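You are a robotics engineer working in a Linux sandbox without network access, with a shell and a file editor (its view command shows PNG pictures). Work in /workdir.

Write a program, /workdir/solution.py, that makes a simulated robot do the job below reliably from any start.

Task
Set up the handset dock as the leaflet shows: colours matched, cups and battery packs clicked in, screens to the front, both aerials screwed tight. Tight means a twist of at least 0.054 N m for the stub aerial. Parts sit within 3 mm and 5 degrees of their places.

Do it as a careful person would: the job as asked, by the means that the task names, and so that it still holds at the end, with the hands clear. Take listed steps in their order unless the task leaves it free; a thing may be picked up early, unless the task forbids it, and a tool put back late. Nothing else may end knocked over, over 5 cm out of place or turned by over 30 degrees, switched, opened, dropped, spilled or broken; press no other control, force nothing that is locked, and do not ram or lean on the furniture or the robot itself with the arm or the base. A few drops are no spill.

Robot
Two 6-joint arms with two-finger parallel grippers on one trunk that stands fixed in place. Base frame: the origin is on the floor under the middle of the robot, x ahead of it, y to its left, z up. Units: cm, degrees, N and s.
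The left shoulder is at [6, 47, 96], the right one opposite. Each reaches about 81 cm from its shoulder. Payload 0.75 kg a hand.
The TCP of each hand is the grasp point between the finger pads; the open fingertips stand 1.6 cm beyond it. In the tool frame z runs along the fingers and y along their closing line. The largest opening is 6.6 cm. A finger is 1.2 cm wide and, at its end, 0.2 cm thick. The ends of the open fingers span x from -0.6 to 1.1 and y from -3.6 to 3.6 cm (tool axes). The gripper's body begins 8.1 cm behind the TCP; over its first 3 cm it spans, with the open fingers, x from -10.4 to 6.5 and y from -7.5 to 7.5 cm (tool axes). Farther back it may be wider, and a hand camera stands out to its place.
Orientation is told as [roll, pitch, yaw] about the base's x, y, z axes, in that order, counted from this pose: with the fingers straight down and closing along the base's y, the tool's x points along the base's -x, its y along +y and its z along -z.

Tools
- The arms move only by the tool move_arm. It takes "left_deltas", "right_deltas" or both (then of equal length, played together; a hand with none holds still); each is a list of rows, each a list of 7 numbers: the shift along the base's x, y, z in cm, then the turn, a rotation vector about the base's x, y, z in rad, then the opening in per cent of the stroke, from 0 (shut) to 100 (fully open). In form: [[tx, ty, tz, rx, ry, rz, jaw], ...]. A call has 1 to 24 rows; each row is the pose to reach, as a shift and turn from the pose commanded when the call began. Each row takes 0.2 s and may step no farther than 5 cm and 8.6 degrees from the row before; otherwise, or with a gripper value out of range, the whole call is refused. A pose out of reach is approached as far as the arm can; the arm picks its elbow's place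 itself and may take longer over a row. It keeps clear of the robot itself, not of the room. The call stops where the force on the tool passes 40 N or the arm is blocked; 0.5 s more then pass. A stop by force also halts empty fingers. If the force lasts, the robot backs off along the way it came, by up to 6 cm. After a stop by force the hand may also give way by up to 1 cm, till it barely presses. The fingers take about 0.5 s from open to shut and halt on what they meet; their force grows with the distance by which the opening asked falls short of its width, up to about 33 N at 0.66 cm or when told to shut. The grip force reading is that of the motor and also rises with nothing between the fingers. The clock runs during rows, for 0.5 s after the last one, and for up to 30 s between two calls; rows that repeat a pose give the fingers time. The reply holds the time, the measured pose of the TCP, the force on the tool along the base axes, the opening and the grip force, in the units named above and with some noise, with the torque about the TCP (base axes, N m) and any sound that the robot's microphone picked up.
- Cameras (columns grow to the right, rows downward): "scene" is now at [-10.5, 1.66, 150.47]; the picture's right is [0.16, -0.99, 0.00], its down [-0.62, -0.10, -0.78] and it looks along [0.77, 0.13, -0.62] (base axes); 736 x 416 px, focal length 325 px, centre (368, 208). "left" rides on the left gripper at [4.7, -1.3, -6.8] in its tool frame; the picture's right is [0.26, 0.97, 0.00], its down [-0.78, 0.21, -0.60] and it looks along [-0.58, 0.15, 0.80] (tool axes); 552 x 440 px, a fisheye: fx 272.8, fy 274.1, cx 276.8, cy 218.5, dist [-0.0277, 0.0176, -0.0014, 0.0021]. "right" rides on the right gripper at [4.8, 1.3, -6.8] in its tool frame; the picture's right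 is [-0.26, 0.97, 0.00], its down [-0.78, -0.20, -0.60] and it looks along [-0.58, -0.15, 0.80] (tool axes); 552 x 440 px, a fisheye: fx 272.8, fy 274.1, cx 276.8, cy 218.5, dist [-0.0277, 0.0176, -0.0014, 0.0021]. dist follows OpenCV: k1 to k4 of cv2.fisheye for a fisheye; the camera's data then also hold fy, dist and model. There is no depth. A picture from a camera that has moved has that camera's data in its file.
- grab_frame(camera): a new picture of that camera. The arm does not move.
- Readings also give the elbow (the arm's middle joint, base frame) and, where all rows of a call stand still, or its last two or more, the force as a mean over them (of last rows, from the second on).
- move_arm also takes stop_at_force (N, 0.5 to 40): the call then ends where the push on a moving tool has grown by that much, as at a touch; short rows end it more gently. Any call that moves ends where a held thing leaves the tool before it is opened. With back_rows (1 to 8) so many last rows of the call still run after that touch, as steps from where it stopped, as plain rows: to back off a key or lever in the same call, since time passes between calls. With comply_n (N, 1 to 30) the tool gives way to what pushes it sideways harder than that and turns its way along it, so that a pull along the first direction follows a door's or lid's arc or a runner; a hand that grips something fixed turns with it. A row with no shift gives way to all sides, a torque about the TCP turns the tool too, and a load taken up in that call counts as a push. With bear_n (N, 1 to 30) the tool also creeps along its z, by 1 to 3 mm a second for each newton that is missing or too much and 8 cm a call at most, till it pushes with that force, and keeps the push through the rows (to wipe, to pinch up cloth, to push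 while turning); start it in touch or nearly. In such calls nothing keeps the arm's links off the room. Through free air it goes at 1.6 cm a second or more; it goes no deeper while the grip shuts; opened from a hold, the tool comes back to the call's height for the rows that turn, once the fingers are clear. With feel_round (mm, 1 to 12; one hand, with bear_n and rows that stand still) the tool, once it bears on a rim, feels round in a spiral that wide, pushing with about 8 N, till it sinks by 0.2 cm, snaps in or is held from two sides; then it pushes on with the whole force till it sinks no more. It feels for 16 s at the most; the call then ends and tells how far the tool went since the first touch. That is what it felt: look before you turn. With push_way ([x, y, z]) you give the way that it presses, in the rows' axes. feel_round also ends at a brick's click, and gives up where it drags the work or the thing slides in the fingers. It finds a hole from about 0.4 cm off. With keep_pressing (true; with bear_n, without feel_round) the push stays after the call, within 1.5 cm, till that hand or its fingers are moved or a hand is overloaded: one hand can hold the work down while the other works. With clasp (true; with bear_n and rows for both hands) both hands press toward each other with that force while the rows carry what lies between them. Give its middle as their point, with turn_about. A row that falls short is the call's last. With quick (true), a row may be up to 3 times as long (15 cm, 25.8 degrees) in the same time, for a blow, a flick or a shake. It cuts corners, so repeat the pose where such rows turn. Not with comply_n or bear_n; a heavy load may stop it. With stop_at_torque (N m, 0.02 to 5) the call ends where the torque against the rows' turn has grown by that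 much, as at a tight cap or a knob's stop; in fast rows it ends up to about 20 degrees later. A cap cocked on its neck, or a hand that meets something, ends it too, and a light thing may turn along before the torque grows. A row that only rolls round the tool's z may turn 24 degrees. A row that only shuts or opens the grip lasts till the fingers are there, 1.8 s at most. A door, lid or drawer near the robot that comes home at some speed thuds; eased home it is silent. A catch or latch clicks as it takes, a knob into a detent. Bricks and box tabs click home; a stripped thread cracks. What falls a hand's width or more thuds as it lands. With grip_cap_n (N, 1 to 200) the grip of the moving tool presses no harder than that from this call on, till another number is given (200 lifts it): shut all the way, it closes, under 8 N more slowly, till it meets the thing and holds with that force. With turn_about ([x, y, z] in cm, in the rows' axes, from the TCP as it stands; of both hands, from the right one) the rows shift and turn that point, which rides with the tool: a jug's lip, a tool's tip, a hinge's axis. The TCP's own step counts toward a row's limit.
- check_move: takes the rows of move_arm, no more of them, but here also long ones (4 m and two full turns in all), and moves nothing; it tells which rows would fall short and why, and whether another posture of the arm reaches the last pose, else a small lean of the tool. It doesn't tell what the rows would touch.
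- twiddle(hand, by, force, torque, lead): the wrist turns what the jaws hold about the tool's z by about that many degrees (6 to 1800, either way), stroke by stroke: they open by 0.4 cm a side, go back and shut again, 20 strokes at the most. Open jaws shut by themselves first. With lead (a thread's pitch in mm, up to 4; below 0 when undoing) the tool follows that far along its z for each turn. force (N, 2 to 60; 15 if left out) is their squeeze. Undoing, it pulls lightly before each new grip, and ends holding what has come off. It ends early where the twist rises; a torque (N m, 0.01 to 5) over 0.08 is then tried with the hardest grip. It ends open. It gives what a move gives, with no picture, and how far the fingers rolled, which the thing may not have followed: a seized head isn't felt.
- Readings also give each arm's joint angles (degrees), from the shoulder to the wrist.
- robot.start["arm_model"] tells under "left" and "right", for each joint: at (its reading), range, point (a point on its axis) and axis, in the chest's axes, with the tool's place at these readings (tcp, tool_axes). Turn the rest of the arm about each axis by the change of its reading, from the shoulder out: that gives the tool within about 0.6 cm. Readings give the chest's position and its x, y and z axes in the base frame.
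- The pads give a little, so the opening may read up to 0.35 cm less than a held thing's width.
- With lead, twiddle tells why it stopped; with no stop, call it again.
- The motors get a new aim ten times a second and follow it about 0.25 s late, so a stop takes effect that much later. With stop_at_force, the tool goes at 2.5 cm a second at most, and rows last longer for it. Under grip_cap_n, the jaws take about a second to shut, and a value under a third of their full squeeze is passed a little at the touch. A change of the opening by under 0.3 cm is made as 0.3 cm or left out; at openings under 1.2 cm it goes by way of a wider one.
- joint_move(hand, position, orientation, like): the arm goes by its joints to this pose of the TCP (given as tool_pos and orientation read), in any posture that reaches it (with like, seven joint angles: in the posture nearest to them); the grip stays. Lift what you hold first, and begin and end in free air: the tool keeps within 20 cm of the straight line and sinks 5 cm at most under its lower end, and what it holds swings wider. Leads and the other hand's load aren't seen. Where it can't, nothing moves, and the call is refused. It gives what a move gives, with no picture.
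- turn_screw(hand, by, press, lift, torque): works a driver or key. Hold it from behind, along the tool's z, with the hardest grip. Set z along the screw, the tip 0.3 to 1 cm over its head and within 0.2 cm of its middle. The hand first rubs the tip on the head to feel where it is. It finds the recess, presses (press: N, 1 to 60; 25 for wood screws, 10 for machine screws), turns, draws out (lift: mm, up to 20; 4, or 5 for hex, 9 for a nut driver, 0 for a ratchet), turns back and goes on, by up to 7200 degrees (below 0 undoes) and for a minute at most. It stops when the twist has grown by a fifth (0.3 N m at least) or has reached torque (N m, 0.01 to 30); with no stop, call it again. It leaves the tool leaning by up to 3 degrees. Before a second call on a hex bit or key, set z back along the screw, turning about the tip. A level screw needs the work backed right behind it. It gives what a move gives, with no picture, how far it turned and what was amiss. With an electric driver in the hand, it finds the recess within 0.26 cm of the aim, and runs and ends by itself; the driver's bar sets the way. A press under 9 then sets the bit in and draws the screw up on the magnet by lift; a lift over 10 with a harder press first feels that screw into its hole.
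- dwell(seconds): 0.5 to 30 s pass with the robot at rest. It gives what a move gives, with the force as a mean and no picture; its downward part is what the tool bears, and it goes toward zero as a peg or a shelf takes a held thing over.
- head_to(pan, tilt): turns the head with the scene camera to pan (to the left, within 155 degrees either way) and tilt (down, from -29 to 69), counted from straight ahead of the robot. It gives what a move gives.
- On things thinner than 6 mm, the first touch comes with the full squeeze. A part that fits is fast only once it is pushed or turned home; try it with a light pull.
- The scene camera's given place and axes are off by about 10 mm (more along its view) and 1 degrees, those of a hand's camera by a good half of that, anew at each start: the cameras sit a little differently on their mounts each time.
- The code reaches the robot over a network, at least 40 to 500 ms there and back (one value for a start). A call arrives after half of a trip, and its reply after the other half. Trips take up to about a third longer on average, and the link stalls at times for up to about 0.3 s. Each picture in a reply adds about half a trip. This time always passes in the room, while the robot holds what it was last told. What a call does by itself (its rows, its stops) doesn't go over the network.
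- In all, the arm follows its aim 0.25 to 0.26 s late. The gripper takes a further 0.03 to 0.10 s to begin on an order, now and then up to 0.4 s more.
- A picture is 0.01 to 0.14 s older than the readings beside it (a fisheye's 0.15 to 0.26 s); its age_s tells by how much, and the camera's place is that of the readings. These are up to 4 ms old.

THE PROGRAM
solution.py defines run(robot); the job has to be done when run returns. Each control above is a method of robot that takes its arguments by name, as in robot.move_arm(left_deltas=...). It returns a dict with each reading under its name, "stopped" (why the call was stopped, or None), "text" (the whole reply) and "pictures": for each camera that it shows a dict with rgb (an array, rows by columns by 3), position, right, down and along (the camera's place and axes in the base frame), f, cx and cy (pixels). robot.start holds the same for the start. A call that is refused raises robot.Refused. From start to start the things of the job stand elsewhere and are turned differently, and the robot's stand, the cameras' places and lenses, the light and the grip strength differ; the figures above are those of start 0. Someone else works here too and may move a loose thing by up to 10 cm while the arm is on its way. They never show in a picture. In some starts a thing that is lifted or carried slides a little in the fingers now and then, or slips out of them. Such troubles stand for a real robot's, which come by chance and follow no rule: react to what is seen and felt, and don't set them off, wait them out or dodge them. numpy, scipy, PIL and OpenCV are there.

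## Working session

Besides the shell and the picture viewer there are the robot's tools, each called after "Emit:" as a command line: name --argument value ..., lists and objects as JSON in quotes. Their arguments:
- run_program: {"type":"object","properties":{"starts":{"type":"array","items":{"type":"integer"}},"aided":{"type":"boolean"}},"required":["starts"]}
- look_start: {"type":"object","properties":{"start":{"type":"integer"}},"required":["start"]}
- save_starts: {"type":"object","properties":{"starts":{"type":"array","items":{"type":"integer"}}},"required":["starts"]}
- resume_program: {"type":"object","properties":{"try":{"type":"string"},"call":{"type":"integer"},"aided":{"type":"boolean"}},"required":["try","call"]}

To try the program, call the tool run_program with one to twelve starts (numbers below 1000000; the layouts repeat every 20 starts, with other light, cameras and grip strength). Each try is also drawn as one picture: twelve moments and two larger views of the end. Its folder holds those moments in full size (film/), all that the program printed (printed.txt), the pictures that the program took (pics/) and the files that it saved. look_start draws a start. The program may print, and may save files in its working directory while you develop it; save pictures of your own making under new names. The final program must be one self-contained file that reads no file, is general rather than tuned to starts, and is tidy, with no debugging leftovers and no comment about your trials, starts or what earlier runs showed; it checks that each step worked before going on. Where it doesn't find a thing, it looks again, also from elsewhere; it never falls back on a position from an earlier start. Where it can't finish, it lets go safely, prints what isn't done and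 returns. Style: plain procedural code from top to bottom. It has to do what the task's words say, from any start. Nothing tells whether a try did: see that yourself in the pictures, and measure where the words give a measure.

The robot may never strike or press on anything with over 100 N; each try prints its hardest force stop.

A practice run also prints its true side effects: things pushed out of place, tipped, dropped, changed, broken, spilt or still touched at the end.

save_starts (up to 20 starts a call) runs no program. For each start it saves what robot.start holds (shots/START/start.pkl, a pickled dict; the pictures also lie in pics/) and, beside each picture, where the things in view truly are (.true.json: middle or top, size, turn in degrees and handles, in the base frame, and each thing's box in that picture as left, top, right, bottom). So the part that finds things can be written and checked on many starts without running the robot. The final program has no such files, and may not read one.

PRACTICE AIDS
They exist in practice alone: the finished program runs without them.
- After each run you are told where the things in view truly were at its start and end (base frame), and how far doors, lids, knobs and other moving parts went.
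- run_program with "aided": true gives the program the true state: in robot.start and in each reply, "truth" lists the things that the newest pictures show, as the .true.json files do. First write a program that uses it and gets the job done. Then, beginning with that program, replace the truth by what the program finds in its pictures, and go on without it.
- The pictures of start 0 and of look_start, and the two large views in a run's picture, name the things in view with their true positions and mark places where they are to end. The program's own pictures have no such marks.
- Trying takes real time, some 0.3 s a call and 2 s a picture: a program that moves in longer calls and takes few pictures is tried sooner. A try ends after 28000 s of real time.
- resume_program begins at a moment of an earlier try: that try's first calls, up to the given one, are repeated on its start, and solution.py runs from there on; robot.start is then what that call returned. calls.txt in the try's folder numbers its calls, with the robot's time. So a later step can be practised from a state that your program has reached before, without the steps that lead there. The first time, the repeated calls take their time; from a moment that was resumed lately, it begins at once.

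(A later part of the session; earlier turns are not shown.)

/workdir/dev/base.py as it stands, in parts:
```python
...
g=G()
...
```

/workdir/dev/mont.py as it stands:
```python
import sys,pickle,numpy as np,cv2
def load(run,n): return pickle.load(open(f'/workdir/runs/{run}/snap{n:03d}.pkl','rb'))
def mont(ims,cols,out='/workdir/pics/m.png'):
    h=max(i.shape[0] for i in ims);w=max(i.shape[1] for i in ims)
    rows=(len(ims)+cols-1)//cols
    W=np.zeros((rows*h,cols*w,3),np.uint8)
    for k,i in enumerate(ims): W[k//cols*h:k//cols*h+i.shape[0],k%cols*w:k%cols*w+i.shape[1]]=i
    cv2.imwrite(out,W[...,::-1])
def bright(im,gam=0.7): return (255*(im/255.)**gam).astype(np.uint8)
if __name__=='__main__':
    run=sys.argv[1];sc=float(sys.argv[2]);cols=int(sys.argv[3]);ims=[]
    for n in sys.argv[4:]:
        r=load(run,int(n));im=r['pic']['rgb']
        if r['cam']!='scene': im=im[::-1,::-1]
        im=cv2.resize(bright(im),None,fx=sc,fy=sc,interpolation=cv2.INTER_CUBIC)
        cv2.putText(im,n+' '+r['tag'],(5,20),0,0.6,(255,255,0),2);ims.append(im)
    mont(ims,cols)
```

View /workdir/pics/m1.png

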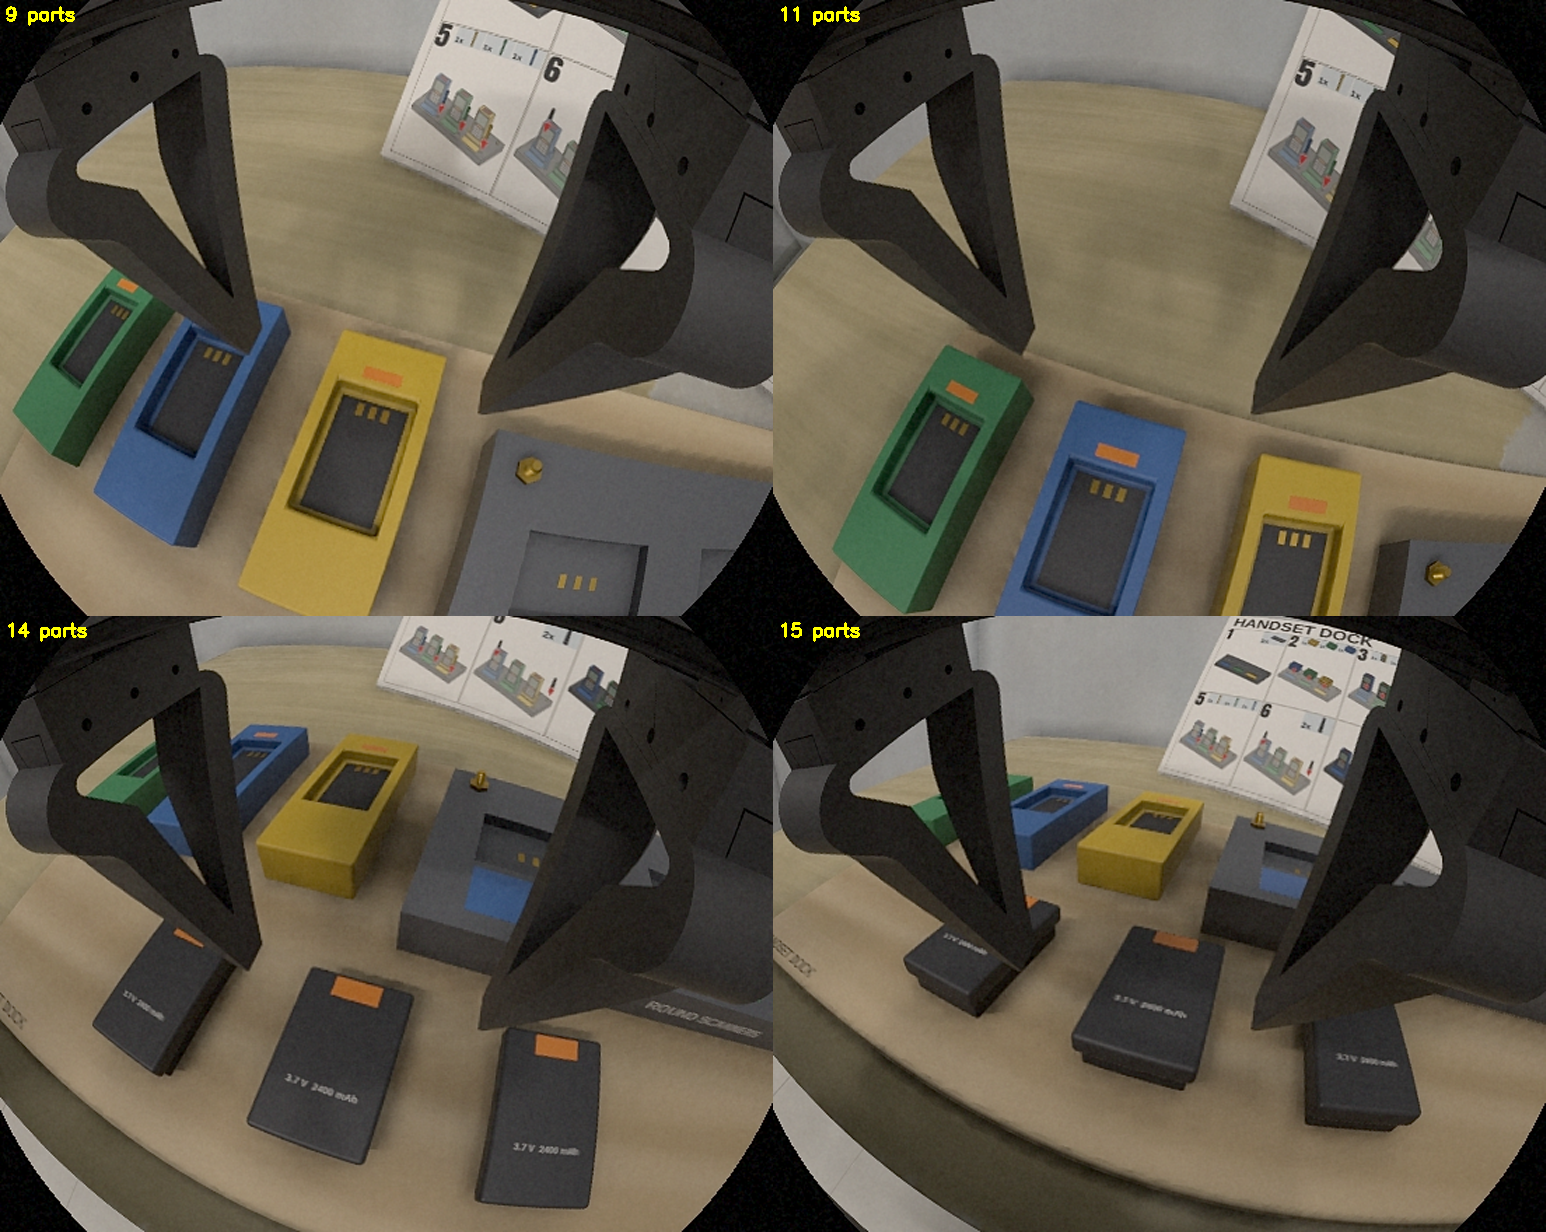

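View /workdir/pics/m2.png

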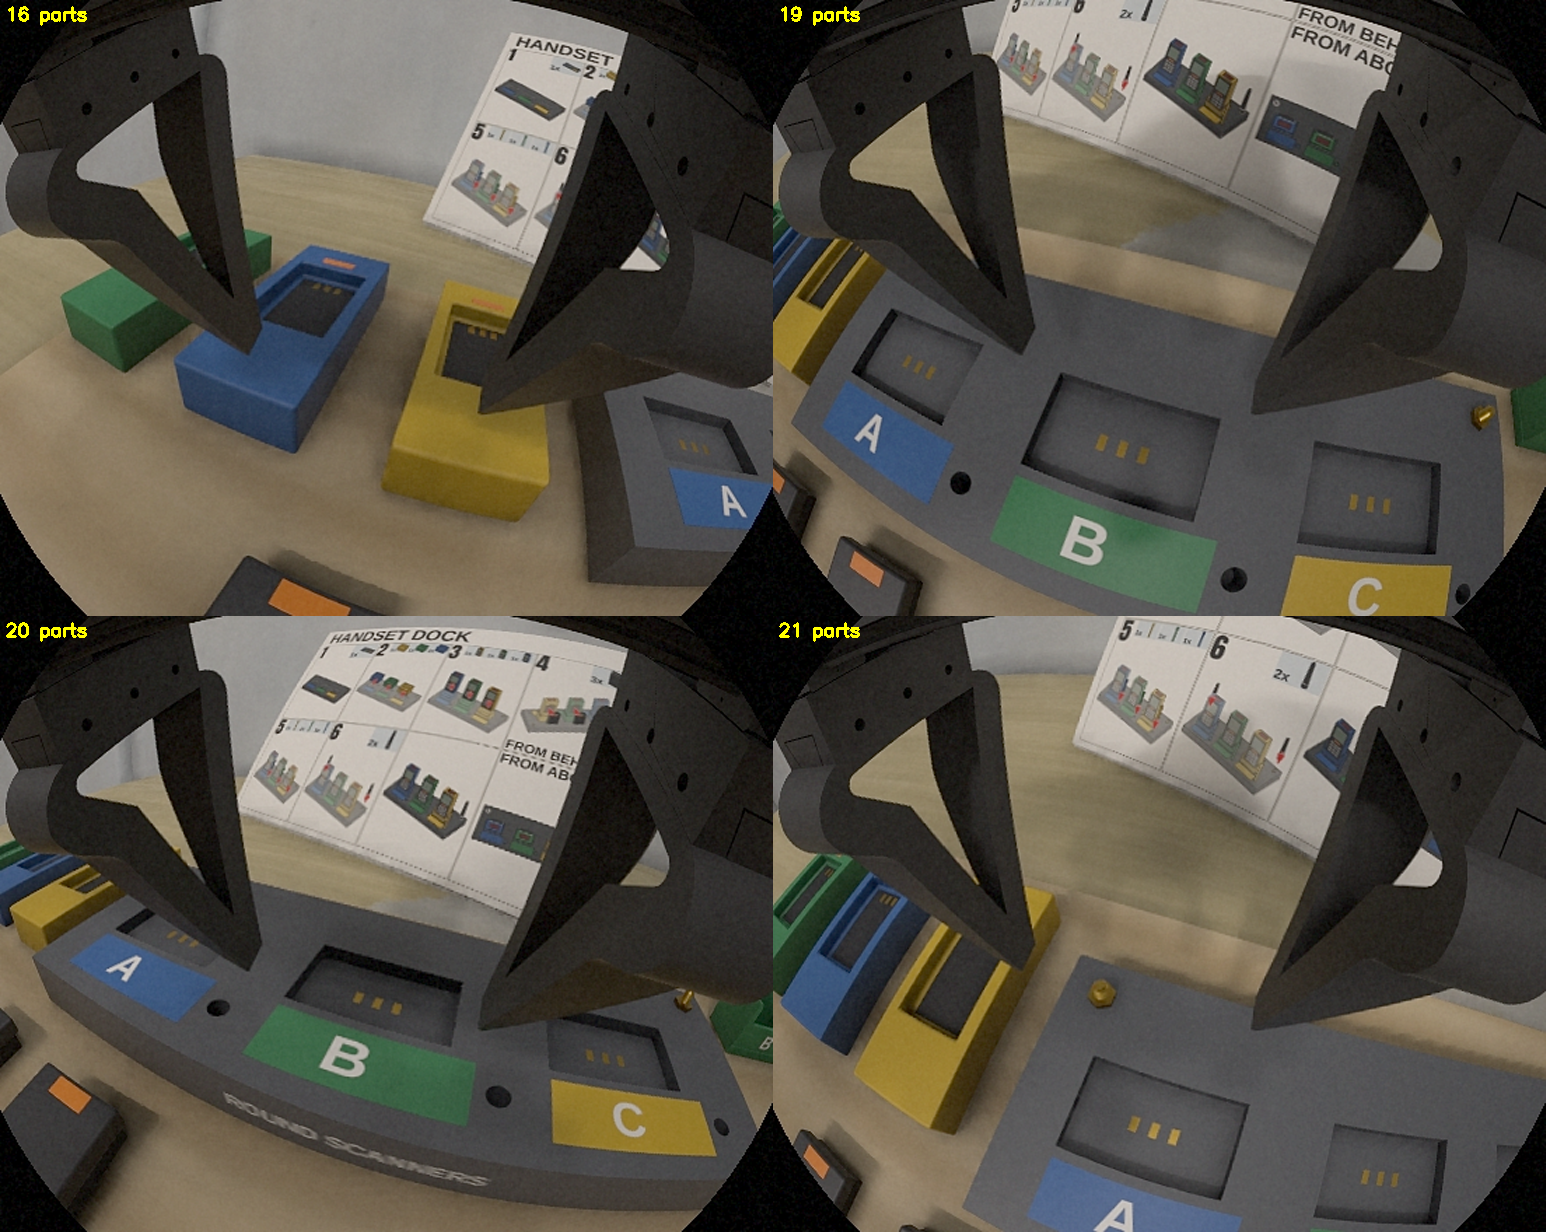

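View /workdir/pics/m.png

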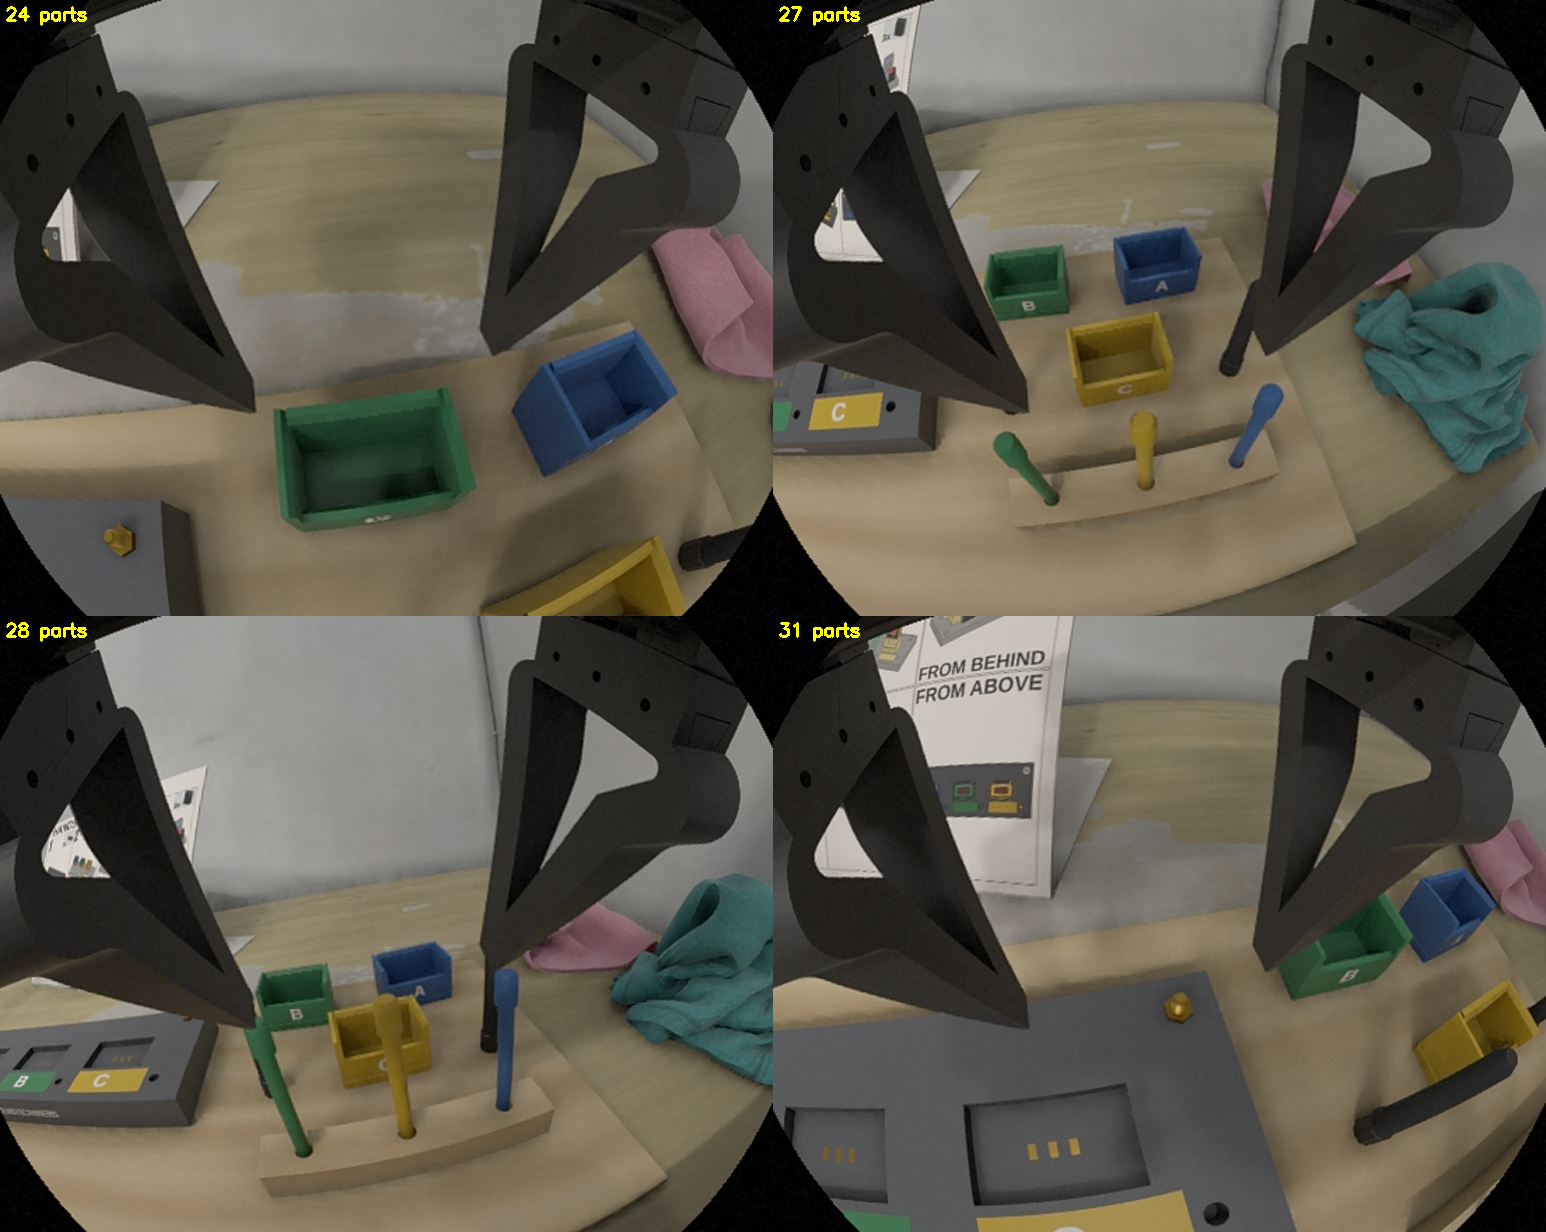

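```bash
cd /workdir
cat > dev/vis0.py <<'E'
import numpy as np, cv2, pickle
from scipy.spatial.transform import Rotation as Rot
def T_of(R,p):
    T=np.eye(4);T[:3,:3]=R;T[:3,3]=p;return T
def inv(T):
    return T_of(T[:3,:3].T,-T[:3,:3].T@T[:3,3])
def app(T,P): return np.asarray(P)@T[:3,:3].T+T[:3,3]
def expT(x): return T_of(Rot.from_rotvec(x[3:6]).as_matrix(),x[:3])
def logT(T): return np.r_[T[:3,3],Rot.from_matrix(T[:3,:3]).as_rotvec()]
def camT(pic):
    R=np.stack([pic['right'],pic['down'],pic['along']],1);u,_,v=np.linalg.svd(R)
    return T_of(u@v,pic['position'])
def proj(pic,P):
    x,y,z=P[...,0],P[...,1],P[...,2]
    if 'dist' in pic:
        r=np.hypot(x,y)+1e-9;t=np.arctan2(r,z);k=pic['dist'];t2=t*t
        s=t*(1+t2*(k[0]+t2*(k[1]+t2*(k[2]+t2*k[3]))))/r
        return np.stack([pic['f']*s*x+pic['cx'],pic['fy']*s*y+pic['cy']],-1)
    return np.stack([pic['f']*x/z+pic['cx'],pic['f']*y/z+pic['cy']],-1)
def rays(pic,uv):
    uv=np.asarray(uv,float)
    a=(uv[...,0]-pic['cx'])/pic['f'];b=(uv[...,1]-pic['cy'])/pic.get('fy',pic['f'])
    if 'dist' in pic:
        d=np.hypot(a,b)+1e-9;t=d.copy();k=pic['dist']
        for _ in range(8):
            t2=t*t;t=d/(1+t2*(k[0]+t2*(k[1]+t2*(k[2]+t2*k[3]))))
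        return np.stack([np.sin(t)*a/d,np.sin(t)*b/d,np.cos(t)],-1)
    v=np.stack([a,b,np.ones_like(a)],-1);return v/np.linalg.norm(v,axis=-1,keepdims=True)
def load(run,n): return pickle.load(open(f'/workdir/runs/{run}/snap{n:03d}.pkl','rb'))
def ortho(pic,C,x0,x1,y0,y1,z,res=0.025):
    xs=np.arange(x1,x0,-res);ys=np.arange(y1,y0,-res)
    X,Y=np.meshgrid(xs,ys,indexing='ij');P=np.stack([X,Y,np.full_like(X,z)],-1)
    uv=proj(pic,app(inv(C),P)).astype(np.float32)
    return cv2.remap(pic['rgb'],uv[...,0],uv[...,1],cv2.INTER_CUBIC)
E
cat > /tmp/a.py <<'E'
import sys;sys.path.insert(0,'/workdir/dev')
from vis0 import *; from mont import mont,bright
ims=[]
for n in (17,19,30,21):
    r=load('004_start2',n);p=r['pic']
    im=bright(ortho(p,camT(p),41.5-8,41.5+8,1-18,1+18,78.6,0.05)).copy()
    cv2.rectangle(im,(30,40),(690,280),(255,0,0),1);ims.append(im)
mont(ims,2)
E
python3 /tmp/a.py
```

```text
(no output)
```

View /workdir/pics/m.png

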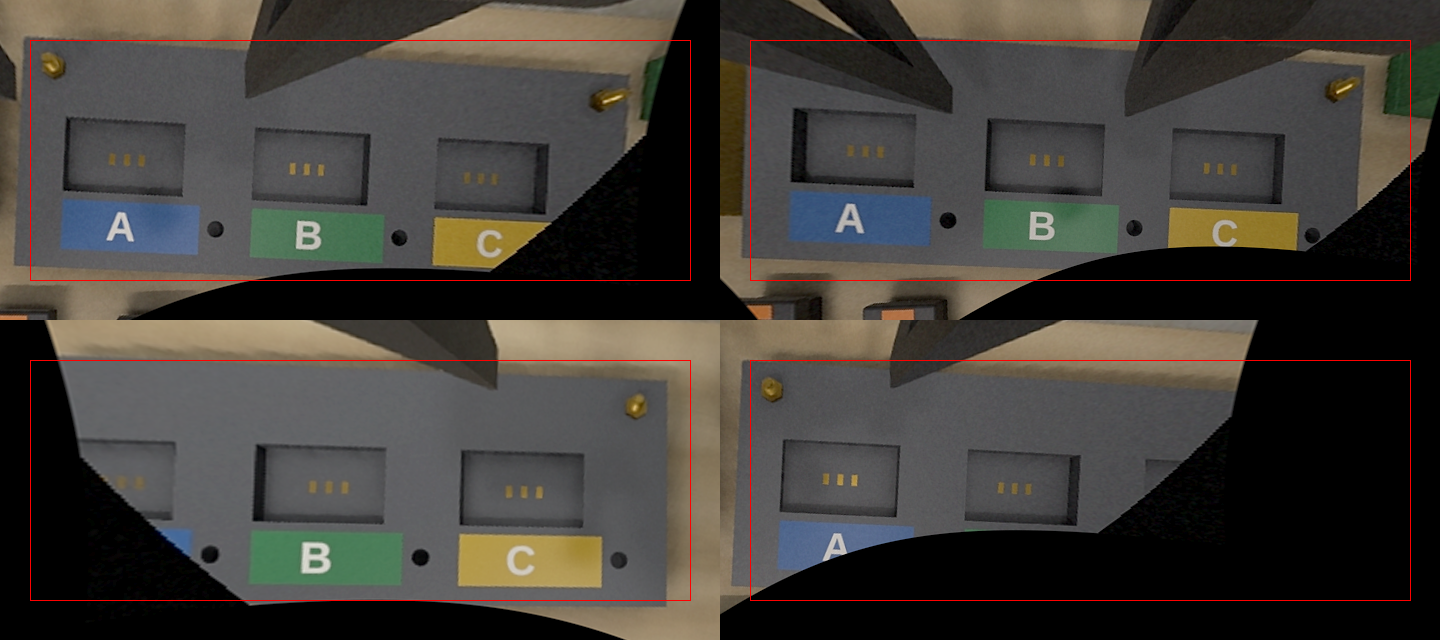

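```bash
cd /workdir; cat > dev/crop.py <<'E'
import sys;sys.path.insert(0,'/workdir/dev')
from mont import *
# usage: run n x0 y0 w h scale ...  (coordinates in the 180-degree turned picture, px)
def crop(run,n,x0,y0,w,h,sc,gam=0.7):
    r=load(run,n);im=r['pic']['rgb']
    if r['cam']!='scene': im=im[::-1,::-1]
    return cv2.resize(bright(im,gam)[y0:y0+h,x0:x0+w],None,fx=sc,fy=sc,interpolation=cv2.INTER_CUBIC)
E
cat > /tmp/a.py <<'E'
import sys;sys.path.insert(0,'/workdir/dev')
from crop import *
R='004_start2'
mont([crop(R,24,185,265,165,125,3),crop(R,24,350,225,165,125,3),crop(R,27,190,205,110,83,4.5),
crop(R,9,195,250,165,145,3),crop(R,15,200,210,165,145,3),crop(R,31,390,250,165,145,3),crop(R,28,160,230,165,145,3),crop(R,14,300,85,83,72,6),crop(R,20,450,240,83,72,6)],3)
E
python3 /tmp/a.py
```

```text
(no output)
```

View /workdir/pics/m.png

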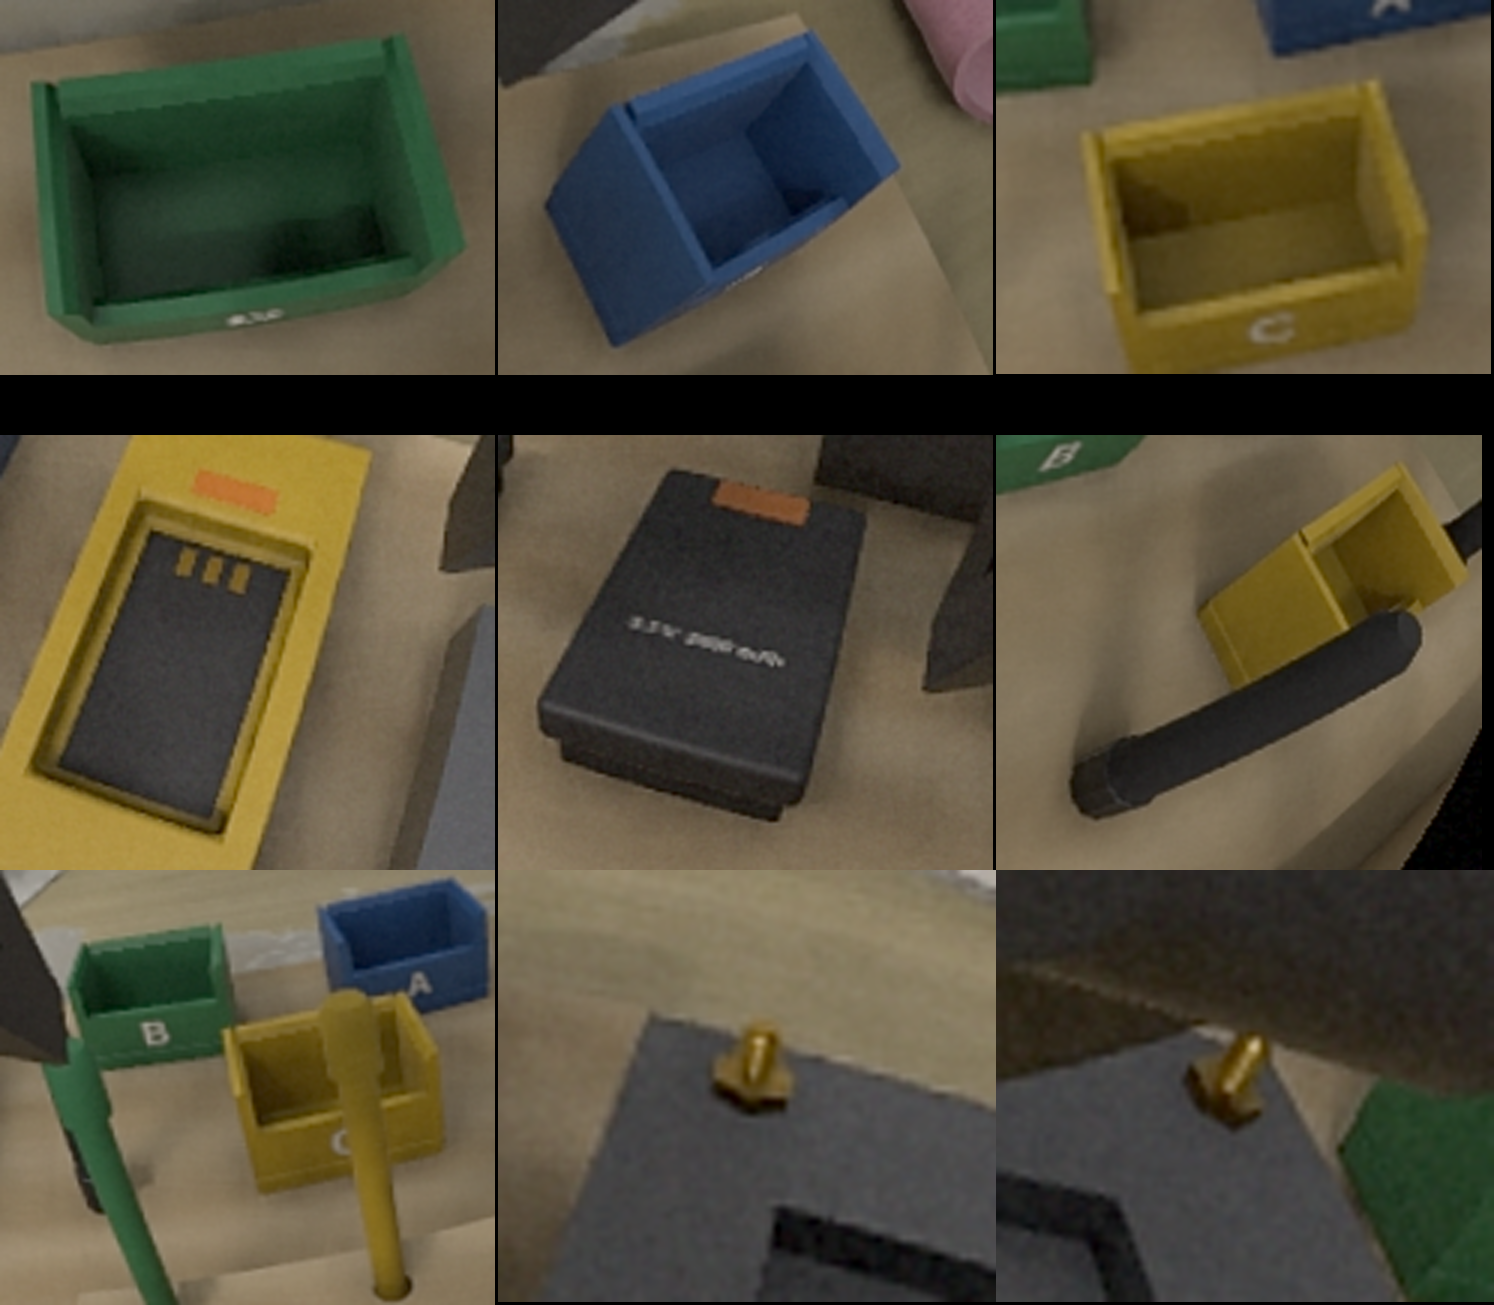

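```bash
cd /workdir; cat > dev/vis1.py <<'E'
from vis0 import *
PAINT=dict(blue=(35,72,135),green=(32,105,55),yellow=(160,128,22),dock=(62,62,68),black=(30,29,30),orange=(190,90,30),
 brass=(130,95,25),wood=(150,120,84),table=(122,106,66),white=(185,180,175),hole=(14,14,15),finger=(30,28,27),bay=(44,42,42),red=(90,25,20),screen=(70,80,70))
def box(x0,x1,y0,y1,z0,z1,paint): return ('box',np.array([min(x0,x1),min(y0,y1),min(z0,z1)]),np.array([max(x0,x1),max(y0,y1),max(z0,z1)]),paint)
def rod(x,y,r,z0,z1,paint): return ('rod',np.array([x-r,y-r,z0]),np.array([x+r,y+r,z1]),paint)
def model(solids,step=0.2):
    P,D,Rr=[],[],[]
    for kind,lo,hi,_ in solids:
        size=hi-lo
        if kind=='box':
            for a in range(3):
                if size[a]<0.15: continue
                n=int(size[a]/step+0.63)+0;b,c=(a+1)%3,(a+2)%3
                for u in ((lo[b],hi[b]) if size[b]>0.03 else ((lo[b]+hi[b])/2,)):
                    for v in ((lo[c],hi[c]) if size[c]>0.03 else ((lo[c]+hi[c])/2,)):
                        p=np.zeros((n,3));p[:,a]=lo[a]+size[a]*(np.arange(n)+.5)/n;p[:,b]=u;p[:,c]=v
                        P.append(p);D.append(np.tile(np.eye(3)[a],(n,1)));Rr.append(np.zeros(n))
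        else:
            r=size[0]/2;m=(lo+hi)/2;a=np.arange(20)*np.pi/10
            for z in ((lo[2],hi[2]) if size[2]>0.03 else (hi[2],)):
                P.append(np.c_[m[0]+r*np.cos(a),m[1]+r*np.sin(a),np.full(20,z)]);D.append(np.c_[-np.sin(a),np.cos(a),0*a]);Rr.append(0*a)
            if size[2]>0.15:
                n=int(size[2]/step+0.63)
                for s in (-1,1):
                    P.append(np.c_[np.full(n,m[0]),np.full(n,m[1]),lo[2]+size[2]*(np.arange(n)+.5)/n]);D.append(np.tile([0,0,1.],(n,1)));Rr.append(np.full(n,s*r))
    lo=np.array([s[1] for s in solids]);hi=np.array([s[2] for s in solids])
    return dict(lo=lo,hi=hi,rod=np.array([s[0]=='rod' for s in solids]),col=np.log(np.array([PAINT[s[3]] for s in solids])+10.),
        P=np.vstack(P),D=np.vstack(D),r=np.concatenate(Rr),min=lo.min(0),max=hi.max(0))
def cast_one(m,o,d):
    "o (3,), d (n,3) in the model's frame -> depth, solid index, normal"
    n=len(d);T=np.full(n,np.inf);K=np.zeros(n,int);N=np.zeros((n,3))
    iv=1/np.where(np.abs(d)<1e-9,1e-9,d)
    a=(m['min']-o)*iv;b=(m['max']-o)*iv
    sel=np.flatnonzero((np.minimum(a,b).max(1)<=np.maximum(a,b).min(1))&(np.maximum(a,b).min(1)>0))
    if not len(sel): return T,K,N
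    d=d[sel];iv=iv[sel]
    a=(m['lo']-o)[None]*iv[:,None];b=(m['hi']-o)[None]*iv[:,None]
    near=np.minimum(a,b);far=np.maximum(a,b)
    if m['rod'].any():
        k=m['rod'];c=o[:2]-(m['lo'][k,:2]+m['hi'][k,:2])/2;r=(m['hi'][k,0]-m['lo'][k,0])/2
        A=(d[:,:2]**2).sum(1)[:,None]+1e-12;B=d[:,:2]@c.T;q=B*B-A*((c*c).sum(1)-r*r);s=np.sqrt(np.maximum(q,0))
        t0=np.where(q>0,(-B-s)/A,np.inf);t1=(-B+s)/A
        near[:,k,0]=near[:,k,1]=t0;far[:,k,0]=far[:,k,1]=t1
    t=near.max(2);t=np.where((t<=far.min(2))&(t>0),t,np.inf)
    k=t.argmin(1);i=np.arange(len(sel));tt=t[i,k];ax=near[i,k].argmax(1)
    nn=np.zeros((len(sel),3));nn[i,ax]=-np.sign(d[i,ax])
    side=m['rod'][k]&(ax<2)&np.isfinite(tt)
    if side.any():
        v=(o+d[side]*tt[side,None]-(m['lo'][k[side]]+m['hi'][k[side]])/2)*[1,1,0];nn[side]=v/np.linalg.norm(v,axis=1,keepdims=True)
    T[sel]=tt;K[sel]=k;N[sel]=nn
    return T,K,N
def cast(scene,o,d):
    n=len(d);T=np.full(n,np.inf);col=np.tile(np.log([130.,130,130]),(n,1));N=np.zeros((n,3));who=np.full(n,-1)
    for j,(m,W) in enumerate(scene):
        t,k,nn=cast_one(m,(o-W[:3,3])@W[:3,:3],d@W[:3,:3]);b=t<T
        T[b]=t[b];col[b]=m['col'][k[b]];N[b]=nn[b]@W[:3,:3].T;who[b]=j
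    return T,col,N,who
def shade(N): return np.log(0.62+0.38*np.maximum(N[:,2],-0.4))[:,None]
def render(pic,C,scene,sc=1):
    h,w=pic['rgb'].shape[:2];u,v=np.meshgrid((np.arange(w*sc)+.5)/sc-.5,(np.arange(h*sc)+.5)/sc-.5)
    d=rays(pic,np.stack([u,v],-1)).reshape(-1,3)@C[:3,:3].T;out=[]
    for i in range(0,len(d),20000):
        t,col,N,who=cast(scene,C[:3,3],d[i:i+20000]);out.append(np.exp(col+shade(N)+0.1*N[:,:1])-10)
    return np.clip(np.vstack(out),0,255).reshape(h*sc,w*sc,3).astype(np.uint8)
def unit(v): return v/(np.linalg.norm(v,axis=-1,keepdims=True)+1e-12)
def points(m,W,eye,idx=slice(None)):
    P=app(W,m['P'][idx]);D=m['D'][idx]@W[:3,:3].T
    return P+m['r'][idx,None]*unit(np.cross(D,P-eye)),D
def prep(pic):
    if 'log' not in pic: pic['log']=cv2.GaussianBlur(np.log(pic['rgb'].astype(np.float32)+10),(0,0),0.6)
    return pic['log']
def visible_edges(pic,C,scene,j,mask=None,eps=0.035):
    m,W=scene[j];eye=C[:3,3];Ci=inv(C)
    P,D=points(m,W,eye);Pc=app(Ci,P);uv=proj(pic,Pc);h,w=pic['rgb'].shape[:2]
    ok=(Pc[:,2]>0.3)&(uv[:,0]>4)&(uv[:,0]<w-5)&(uv[:,1]>4)&(uv[:,1]<h-5)
    if 'dist' in pic: ok&=np.hypot(uv[:,0]-pic['cx'],uv[:,1]-pic['cy'])<278
    idx=np.flatnonzero(ok)
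    if mask is not None: idx=idx[~mask[uv[idx,1].round().astype(int),uv[idx,0].round().astype(int)]]
    P,D,uv=P[idx],D[idx],uv[idx];V=P-eye;dist=np.linalg.norm(V,axis=1);S=np.cross(D,unit(V));sn=np.linalg.norm(S,axis=1);S=unit(S)
    e=np.maximum(eps,dist*0.0025)[:,None]
    t,col,N,who=cast(scene,eye,unit(np.vstack([V+e*S,V-e*S])));n=len(idx)
    t1,t2=t[:n],t[n:]
    tol=0.12+5*e[:,0]
    near=np.minimum(t1,t2);seen=(near>dist-tol)&((near<dist+tol)|(m['r'][idx]!=0))&(sn>0.3)
    seen&=(who[:n]==j)|(who[n:]==j)
    dc=col[:n]-col[n:];ds=(shade(N[:n])-shade(N[n:]));dn=np.linalg.norm(N[:n]-N[n:],axis=1)
    with np.errstate(invalid='ignore'): jump=~(np.abs(t1-t2)<0.5)
    real=(np.abs(dc).max(1)>0.05)|(dn>0.7)|(jump&(np.abs(ds[:,0])>0.1))
    k=seen&real
    nrm=unit(proj(pic,app(Ci,P+0.01*S))-uv);tan=unit(proj(pic,app(Ci,P+0.01*D))-uv)
    perp=np.c_[-tan[:,1],tan[:,0]];perp*=np.sign((perp*nrm).sum(1))[:,None]
    return dict(idx=idx[k],uv=uv[k],n=perp[k],dc=dc[k],ds=ds[k,0],dist=dist[k])
def profiles(pic,E,L,step=0.5):
    img=prep(pic);s=np.arange(-L-1,L+1.01,step);t=np.c_[-E['n'][:,1],E['n'][:,0]];acc=0
    for a in (-1.5,0,1.5):
        q=(E['uv'][:,None]+s[None,:,None]*E['n'][:,None]+a*t[:,None]).astype(np.float32)
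        acc=acc+cv2.remap(img,q[...,0],q[...,1],cv2.INTER_LINEAR,borderMode=cv2.BORDER_REPLICATE)/3
    k=int(round(2/step));g=acc[:,k:]-acc[:,:-k];s=s[k//2:len(s)-k//2]
    lum=E['dc'].mean(1);ch=E['dc']-lum[:,None];lum=lum+E['ds'];cn=np.linalg.norm(ch,axis=1)
    gl=g.mean(2);gc=((g-gl[...,None])*ch[:,None]).sum(2)
    wl=np.where(np.abs(lum)>0.25,lum,0)*np.where(cn>0.3,0.3,1.0)
    den=0.7*(cn**2+wl*lum)
    r=(gc+wl[:,None]*gl)/np.maximum(den,1e-3)[:,None]
    plain=(cn<0.15)&(np.abs(lum)<=0.25)
    r[plain]=np.abs(gl[plain])/0.25
    w=np.where(plain,0.3,np.where(cn>0.3,1.0,np.clip(np.abs(lum),0.3,1)))
    return s,np.maximum(r,0),w
def pull(s,r,off,sig):
    "offset of the likeliest edge near the expected offset, and how much to trust it"
    pk=np.zeros_like(r,bool);pk[:,1:-1]=(r[:,1:-1]>=r[:,:-2])&(r[:,1:-1]>r[:,2:])
    sc=np.where(pk,np.minimum(r,1)**1.5*np.exp(-0.5*((s[None]-off[:,None])/sig)**2),0)
    k=np.clip(sc.argmax(1),1,len(s)-2);i=np.arange(len(r));a,b,c=r[i,k-1],r[i,k],r[i,k+1]
    fine=np.clip(0.5*(a-c)/np.minimum(a-2*b+c,-1e-6),-1,1)
    best=sc[i,k]
    return s[k]+fine*(s[1]-s[0]),best*best/(sc.sum(1)+0.05)
def draw(pic,Es,sc=2,turn=True):
    im=cv2.resize((255*(pic['rgb']/255.)**0.7).astype(np.uint8),None,fx=sc,fy=sc,interpolation=cv2.INTER_CUBIC)
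    for E in Es:
        for p in E['uv']:
            x,y=np.round((p+.5)*sc-.5).astype(int)
            if 0<=y<im.shape[0]-1 and 0<=x<im.shape[1]-1: im[y:y+(sc>2)+1,x:x+(sc>2)+1]=(255,0,255)
    return im[::-1,::-1].copy() if turn and 'dist' in pic else im
E
cat > dev/shapes0.py <<'E'
from vis1 import *
PAR=dict(dh=2.4,px=0.0,pw=3.16,pd=1.96,pz=0.8,pitch=10.,lx0=-5.05,lx1=-2.45,ly0=-4.0,ly1=3.2,hx=-3.6,hy=-4.9,hr=0.45,sx=4.5,sy=15.,sr=0.28,nr=0.62,nh=0.35,sh=1.6,cw=0.17,cl=0.3,cp=0.8,
 bz0=4.6,bz1=10.6,bw=1.85,bd=0.9,bs=0.15,bsd=0.35,oz0=11.05,oz1=11.65,ow=0.8,dm=0.1,
 kh=0.95,kw=1.75,kl=2.9,ko0=2.45,ko1=3.2,kow=0.8,
 cf=0.5,ct=0.4,cs=0.22,ch=3.7,cfh=3.0,cbh=4.2,
 ar=0.62,acr=0.78,ach=1.4,tr=0.35,thr=0.55,th0=7.9,rx=-10.3,rw=1.2,rl=7.5,rh=2.2,ry=-30.4)
def dock(p):
    h=p['dh'];S=[box(-6,p['px']-p['pd'],-16.5,16.5,0,h,'dock'),box(p['px']+p['pd'],6,-16.5,16.5,0,h,'dock')]
    ys=[-16.5]+[k*p['pitch']+s*p['pw'] for k in(-1,0,1) for s in(-1,1)]+[16.5]
    for i in range(7): S.append(box(p['px']-p['pd'],p['px']+p['pd'],ys[i],ys[i+1],0,h-p['pz']*(i%2),'dock'))
    for k,c in zip((1,0,-1),('blue','green','yellow')):
        y=k*p['pitch']
        S+=[box(p['lx0'],p['lx1'],y+p['ly0'],y+p['ly1'],h,h+.01,c),rod(p['hx'],y+p['hy'],p['hr'],h,h+.01,'hole')]
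        for q in(-1,0,1): S.append(box(p['px']-p['cl'],p['px']+p['cl'],y+q*p['cp']-p['cw'],y+q*p['cp']+p['cw'],h-p['pz'],h-p['pz']+.02,'brass'))
    for s in(-1,1): S+=[rod(p['sx'],s*p['sy'],p['nr'],h,h+p['nh'],'brass'),rod(p['sx'],s*p['sy'],p['sr'],h,h+p['sh'],'brass')]
    return S
def handset(p,c):
    f=1.3-p['bd'];S=[box(-1.3,f,-2.6,2.6,0,13,c)]
    for x0,x1,e in((f,1.3-p['bsd'],p['bs']),(1.3-p['bsd'],1.3,0)):
        S+=[box(x0,x1,-2.6,2.6,0,p['bz0']+e,c),box(x0,x1,-2.6,2.6,p['bz1']-e,13,c)]+[box(x0,x1,s*2.6,s*(p['bw']-e),p['bz0']+e,p['bz1']-e,c) for s in(-1,1)]
    e=p['bs']+p['dm']
    S+=[box(f,f+.02,-p['bw']+e,p['bw']-e,p['bz0']+e,p['bz1']-e,'bay'),box(1.3,1.31,-p['ow'],p['ow'],p['oz0'],p['oz1'],'orange')]
    return S
def pack(p):
    return [box(0,p['kh'],-p['kw'],p['kw'],-p['kl'],p['kl'],'black'),box(p['kh'],1.8,-2.1,2.1,-3.3,3.3,'black'),box(1.8,1.81,-p['kow'],p['kow'],p['ko0'],p['ko1'],'orange')]
def cup(p,c):
    t=p['ct'];S=[box(-1.9,1.9,-3.1,3.1,0,p['cf'],c),box(-1.9,-1.9+t,-3.1+t,3.1-t,p['cf'],p['cfh'],c),box(1.9-t,1.9,-3.1+t,3.1-t,p['cf'],p['ch'],c),box(1.9-p['cs'],1.9,-3.1+t,3.1-t,p['ch'],p['cbh'],c)]
    for s in(-1,1): S+=[box(-1.9,1.9,s*3.1,s*(3.1-t),p['cf'],p['ch'],c),box(-1.9,1.9,s*3.1,s*(3.1-p['cs']),p['ch'],4.2,c)]
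    return S
def aerial(p): return [rod(0,0,p['acr'],0,p['ach'],'black'),rod(0,0,p['ar'],p['ach'],9.1,'black')]
def stylus(p,c): return [rod(0,0,p['tr'],0,p['th0'],c),rod(0,0,p['thr'],p['th0'],9.9,c)]
def board(p): return [box(-18.5,11.5,-43,43,-.6,0,'wood'),box(p['rx']-p['rw'],p['rx']+p['rw'],p['ry']-p['rl'],p['ry']+p['rl'],0,p['rh'],'wood')]
def table(p): return [box(-22,50,-65,65,-3,-.6,'table')]
def Rz(d): return Rot.from_euler('z',d,degrees=True).as_matrix()
LIE=np.array([[0,0,1.],[0,-1,0],[1,0,0]])  # model x (back) up, model z along +x
def scene_of(p,truth):
    S=[]
    for t in truth:
        c=np.array(t['centre']);R=Rz(t['yaw']+90);nm=t['name'];k=nm.split()
        if nm=='charging dock':
            W=T_of(R,[c[0],c[1],75.6]);S+=[(nm,dock(p),W),('board',board(p),W),('table',table(p),W)]
        elif k[1]=='handset': S.append((nm,handset(p,k[0]),T_of(R@LIE,c-R@LIE@[0,0,6.5])))
        elif k[1]=='pack': S.append((nm,pack(p),T_of(R@LIE,[c[0],c[1],75.6])))
        elif k[1]=='cup': S.append((nm,cup(p,k[0]),T_of(R,[c[0],c[1],75.6])))
        elif k[1]=='aerial': S.append((nm,aerial(p),T_of(R,[c[0],c[1],75.6])))
        elif k[1]=='stylus': S.append((nm,stylus(p,k[0]),T_of(R,c-[0,0,5])))
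    return S
E
cat > /tmp/a.py <<'E'
import sys;sys.path.insert(0,'/workdir/dev')
from shapes0 import *; from mont import mont,bright
import json
run='004_start2'
truth=json.load(open('/workdir/shots/2/pics/000_scene.true.json'))['things']
recs={n:load(run,n) for n in range(32)}
masks={}
for cam in('left','right'):
    st=np.stack([r['pic']['rgb'].mean(2) for r in recs.values() if r['cam']==cam])
    m=(np.percentile(st,90,axis=0)<62).astype(np.uint8);m=cv2.dilate(cv2.morphologyEx(m,cv2.MORPH_OPEN,np.ones((3,3))),np.ones((7,7)));masks[cam]=m>0
S=[(model(s),W) for _,s,W in scene_of(PAR,truth)]
names=[n for n,_,_ in scene_of(PAR,truth)]
out={};ims=[]
for n in range(8,32):
    r=recs[n];pic=r['pic'];C=camT(pic)
    for L,sig in((30,16),(24,12),(20,8),(12,5),(8,3),(5,1.5),(4,1)):
        Es=[(j,visible_edges(pic,C,S,j,masks[r['cam']])) for j in range(len(S)) if names[j] not in('table','board')]
        Es=[(j,E) for j,E in Es if len(E['idx'])]
        E={k:np.concatenate([e[k] for _,e in Es]) for k in Es[0][1]}
        P=np.vstack([points(S[j][0],S[j][1],C[:3,3],e['idx'])[0] for j,e in Es])
        s,R,w=profiles(pic,E,L)
        for it in range(4):
            f=lambda x:((proj(pic,app(inv(C@expT(x)),P))-E['uv'])*E['n']).sum(1)
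            off=f(np.zeros(6));J=np.stack([(f(np.eye(6)[k]*1e-4)-off)/1e-4 for k in range(6)],1)
            t,c=pull(s,R,off,sig);W=w*c
            x=np.linalg.solve(J.T@(J*W[:,None])+np.diag([1,1,1,400,400,400])*sig**2,J.T@(W*(t-off)));C=C@expT(x)
    out[n]=C;C0=camT(pic)
    print(n,r['cam'],len(P),'q %.2f'%((w*c).sum()/w.sum()),np.round(C[:3,3]-C0[:3,3],2),np.round(np.degrees(Rot.from_matrix(C[:3,:3]@C0[:3,:3].T).as_rotvec()),1))
    if n in(9,14,19,24,28,31): ims.append(draw(pic,[E],1))
pickle.dump((out,masks),open('/tmp/cams.pkl','wb'))
mont(ims,3)
E
time python3 /tmp/a.py
```

```text
8 left 2614 q 0.26 [-0.46 -0.43  1.25] [-2.6 -0.3  2.3]
9 left 1742 q 0.20 [-0.25 -0.75  0.72] [-1.3 -0.6  2.3]
10 left 1501 q 0.20 [ 0.13 -0.77  0.82] [-1.2  0.1  3. ]
11 left 1549 q 0.20 [ 0.04 -0.8   0.77] [-1.1 -0.5  2.8]
12 left 1357 q 0.25 [-0.43 -0.98  0.62] [-0.6 -1.2  2.8]
13 left 2002 q 0.23 [-0.15 -1.08  0.82] [-0.6  0.5  2.9]
14 left 1827 q 0.24 [-0.17 -0.81  1.04] [-1.5  0.4  2.9]
15 left 1737 q 0.27 [-0.64 -0.7   0.86] [-2.3  0.6  2.5]
16 left 1403 q 0.17 [-0.73 -0.73  0.37] [-1.4 -0.5  2.3]
17 left 2091 q 0.23 [ 0.05 -0.88  0.79] [-1.2  1.2  2.6]
18 left 1403 q 0.18 [ 0.06 -1.4   1.14] [-1.1  1.8  2.4]
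19 left 1389 q 0.21 [-0.58 -2.02  0.34] [-0.2 -1.2  2.4]
20 left 1581 q 0.19 [-0.52 -2.19  0.14] [-0.6  0.8  3.5]
21 left 1589 q 0.24 [-0.4  -0.7   1.14] [-2.2 -0.2  2.4]
22 right 1529 q 0.23 [0.2  0.14 0.59] [-4.5 -0.3  1.3]
23 right 1038 q 0.22 [-0.53  0.04  0.41] [-3.5 -1.8  1.4]
24 right 1055 q 0.19 [-0.46 -0.07  0.54] [-2.9 -1.5  1.4]
25 right 675 q 0.24 [-0.46  0.16  0.52] [-4.1 -1.2  1.1]
26 right 1471 q 0.21 [0.21 0.2  0.59] [-4.4 -0.2  1.6]
27 right 1772 q 0.22 [-0.29  0.5   0.27] [-4.9 -2.   1.2]
28 right 2057 q 0.24 [-0.53  0.26 -0.24] [-2.2 -3.6  1.6]
29 right 2385 q 0.22 [-0.74  0.23 -0.13] [-2.4 -3.5  1.7]
30 right 1957 q 0.21 [-0.99 -1.   -0.44] [-2.9 -4.1  0.8]
31 right 1256 q 0.19 [-0.6  -0.95 -0.31] [-3.1 -2.9  1.3]
real	0m12.892s
user	0m12.852s
sys	0m0.262s
```

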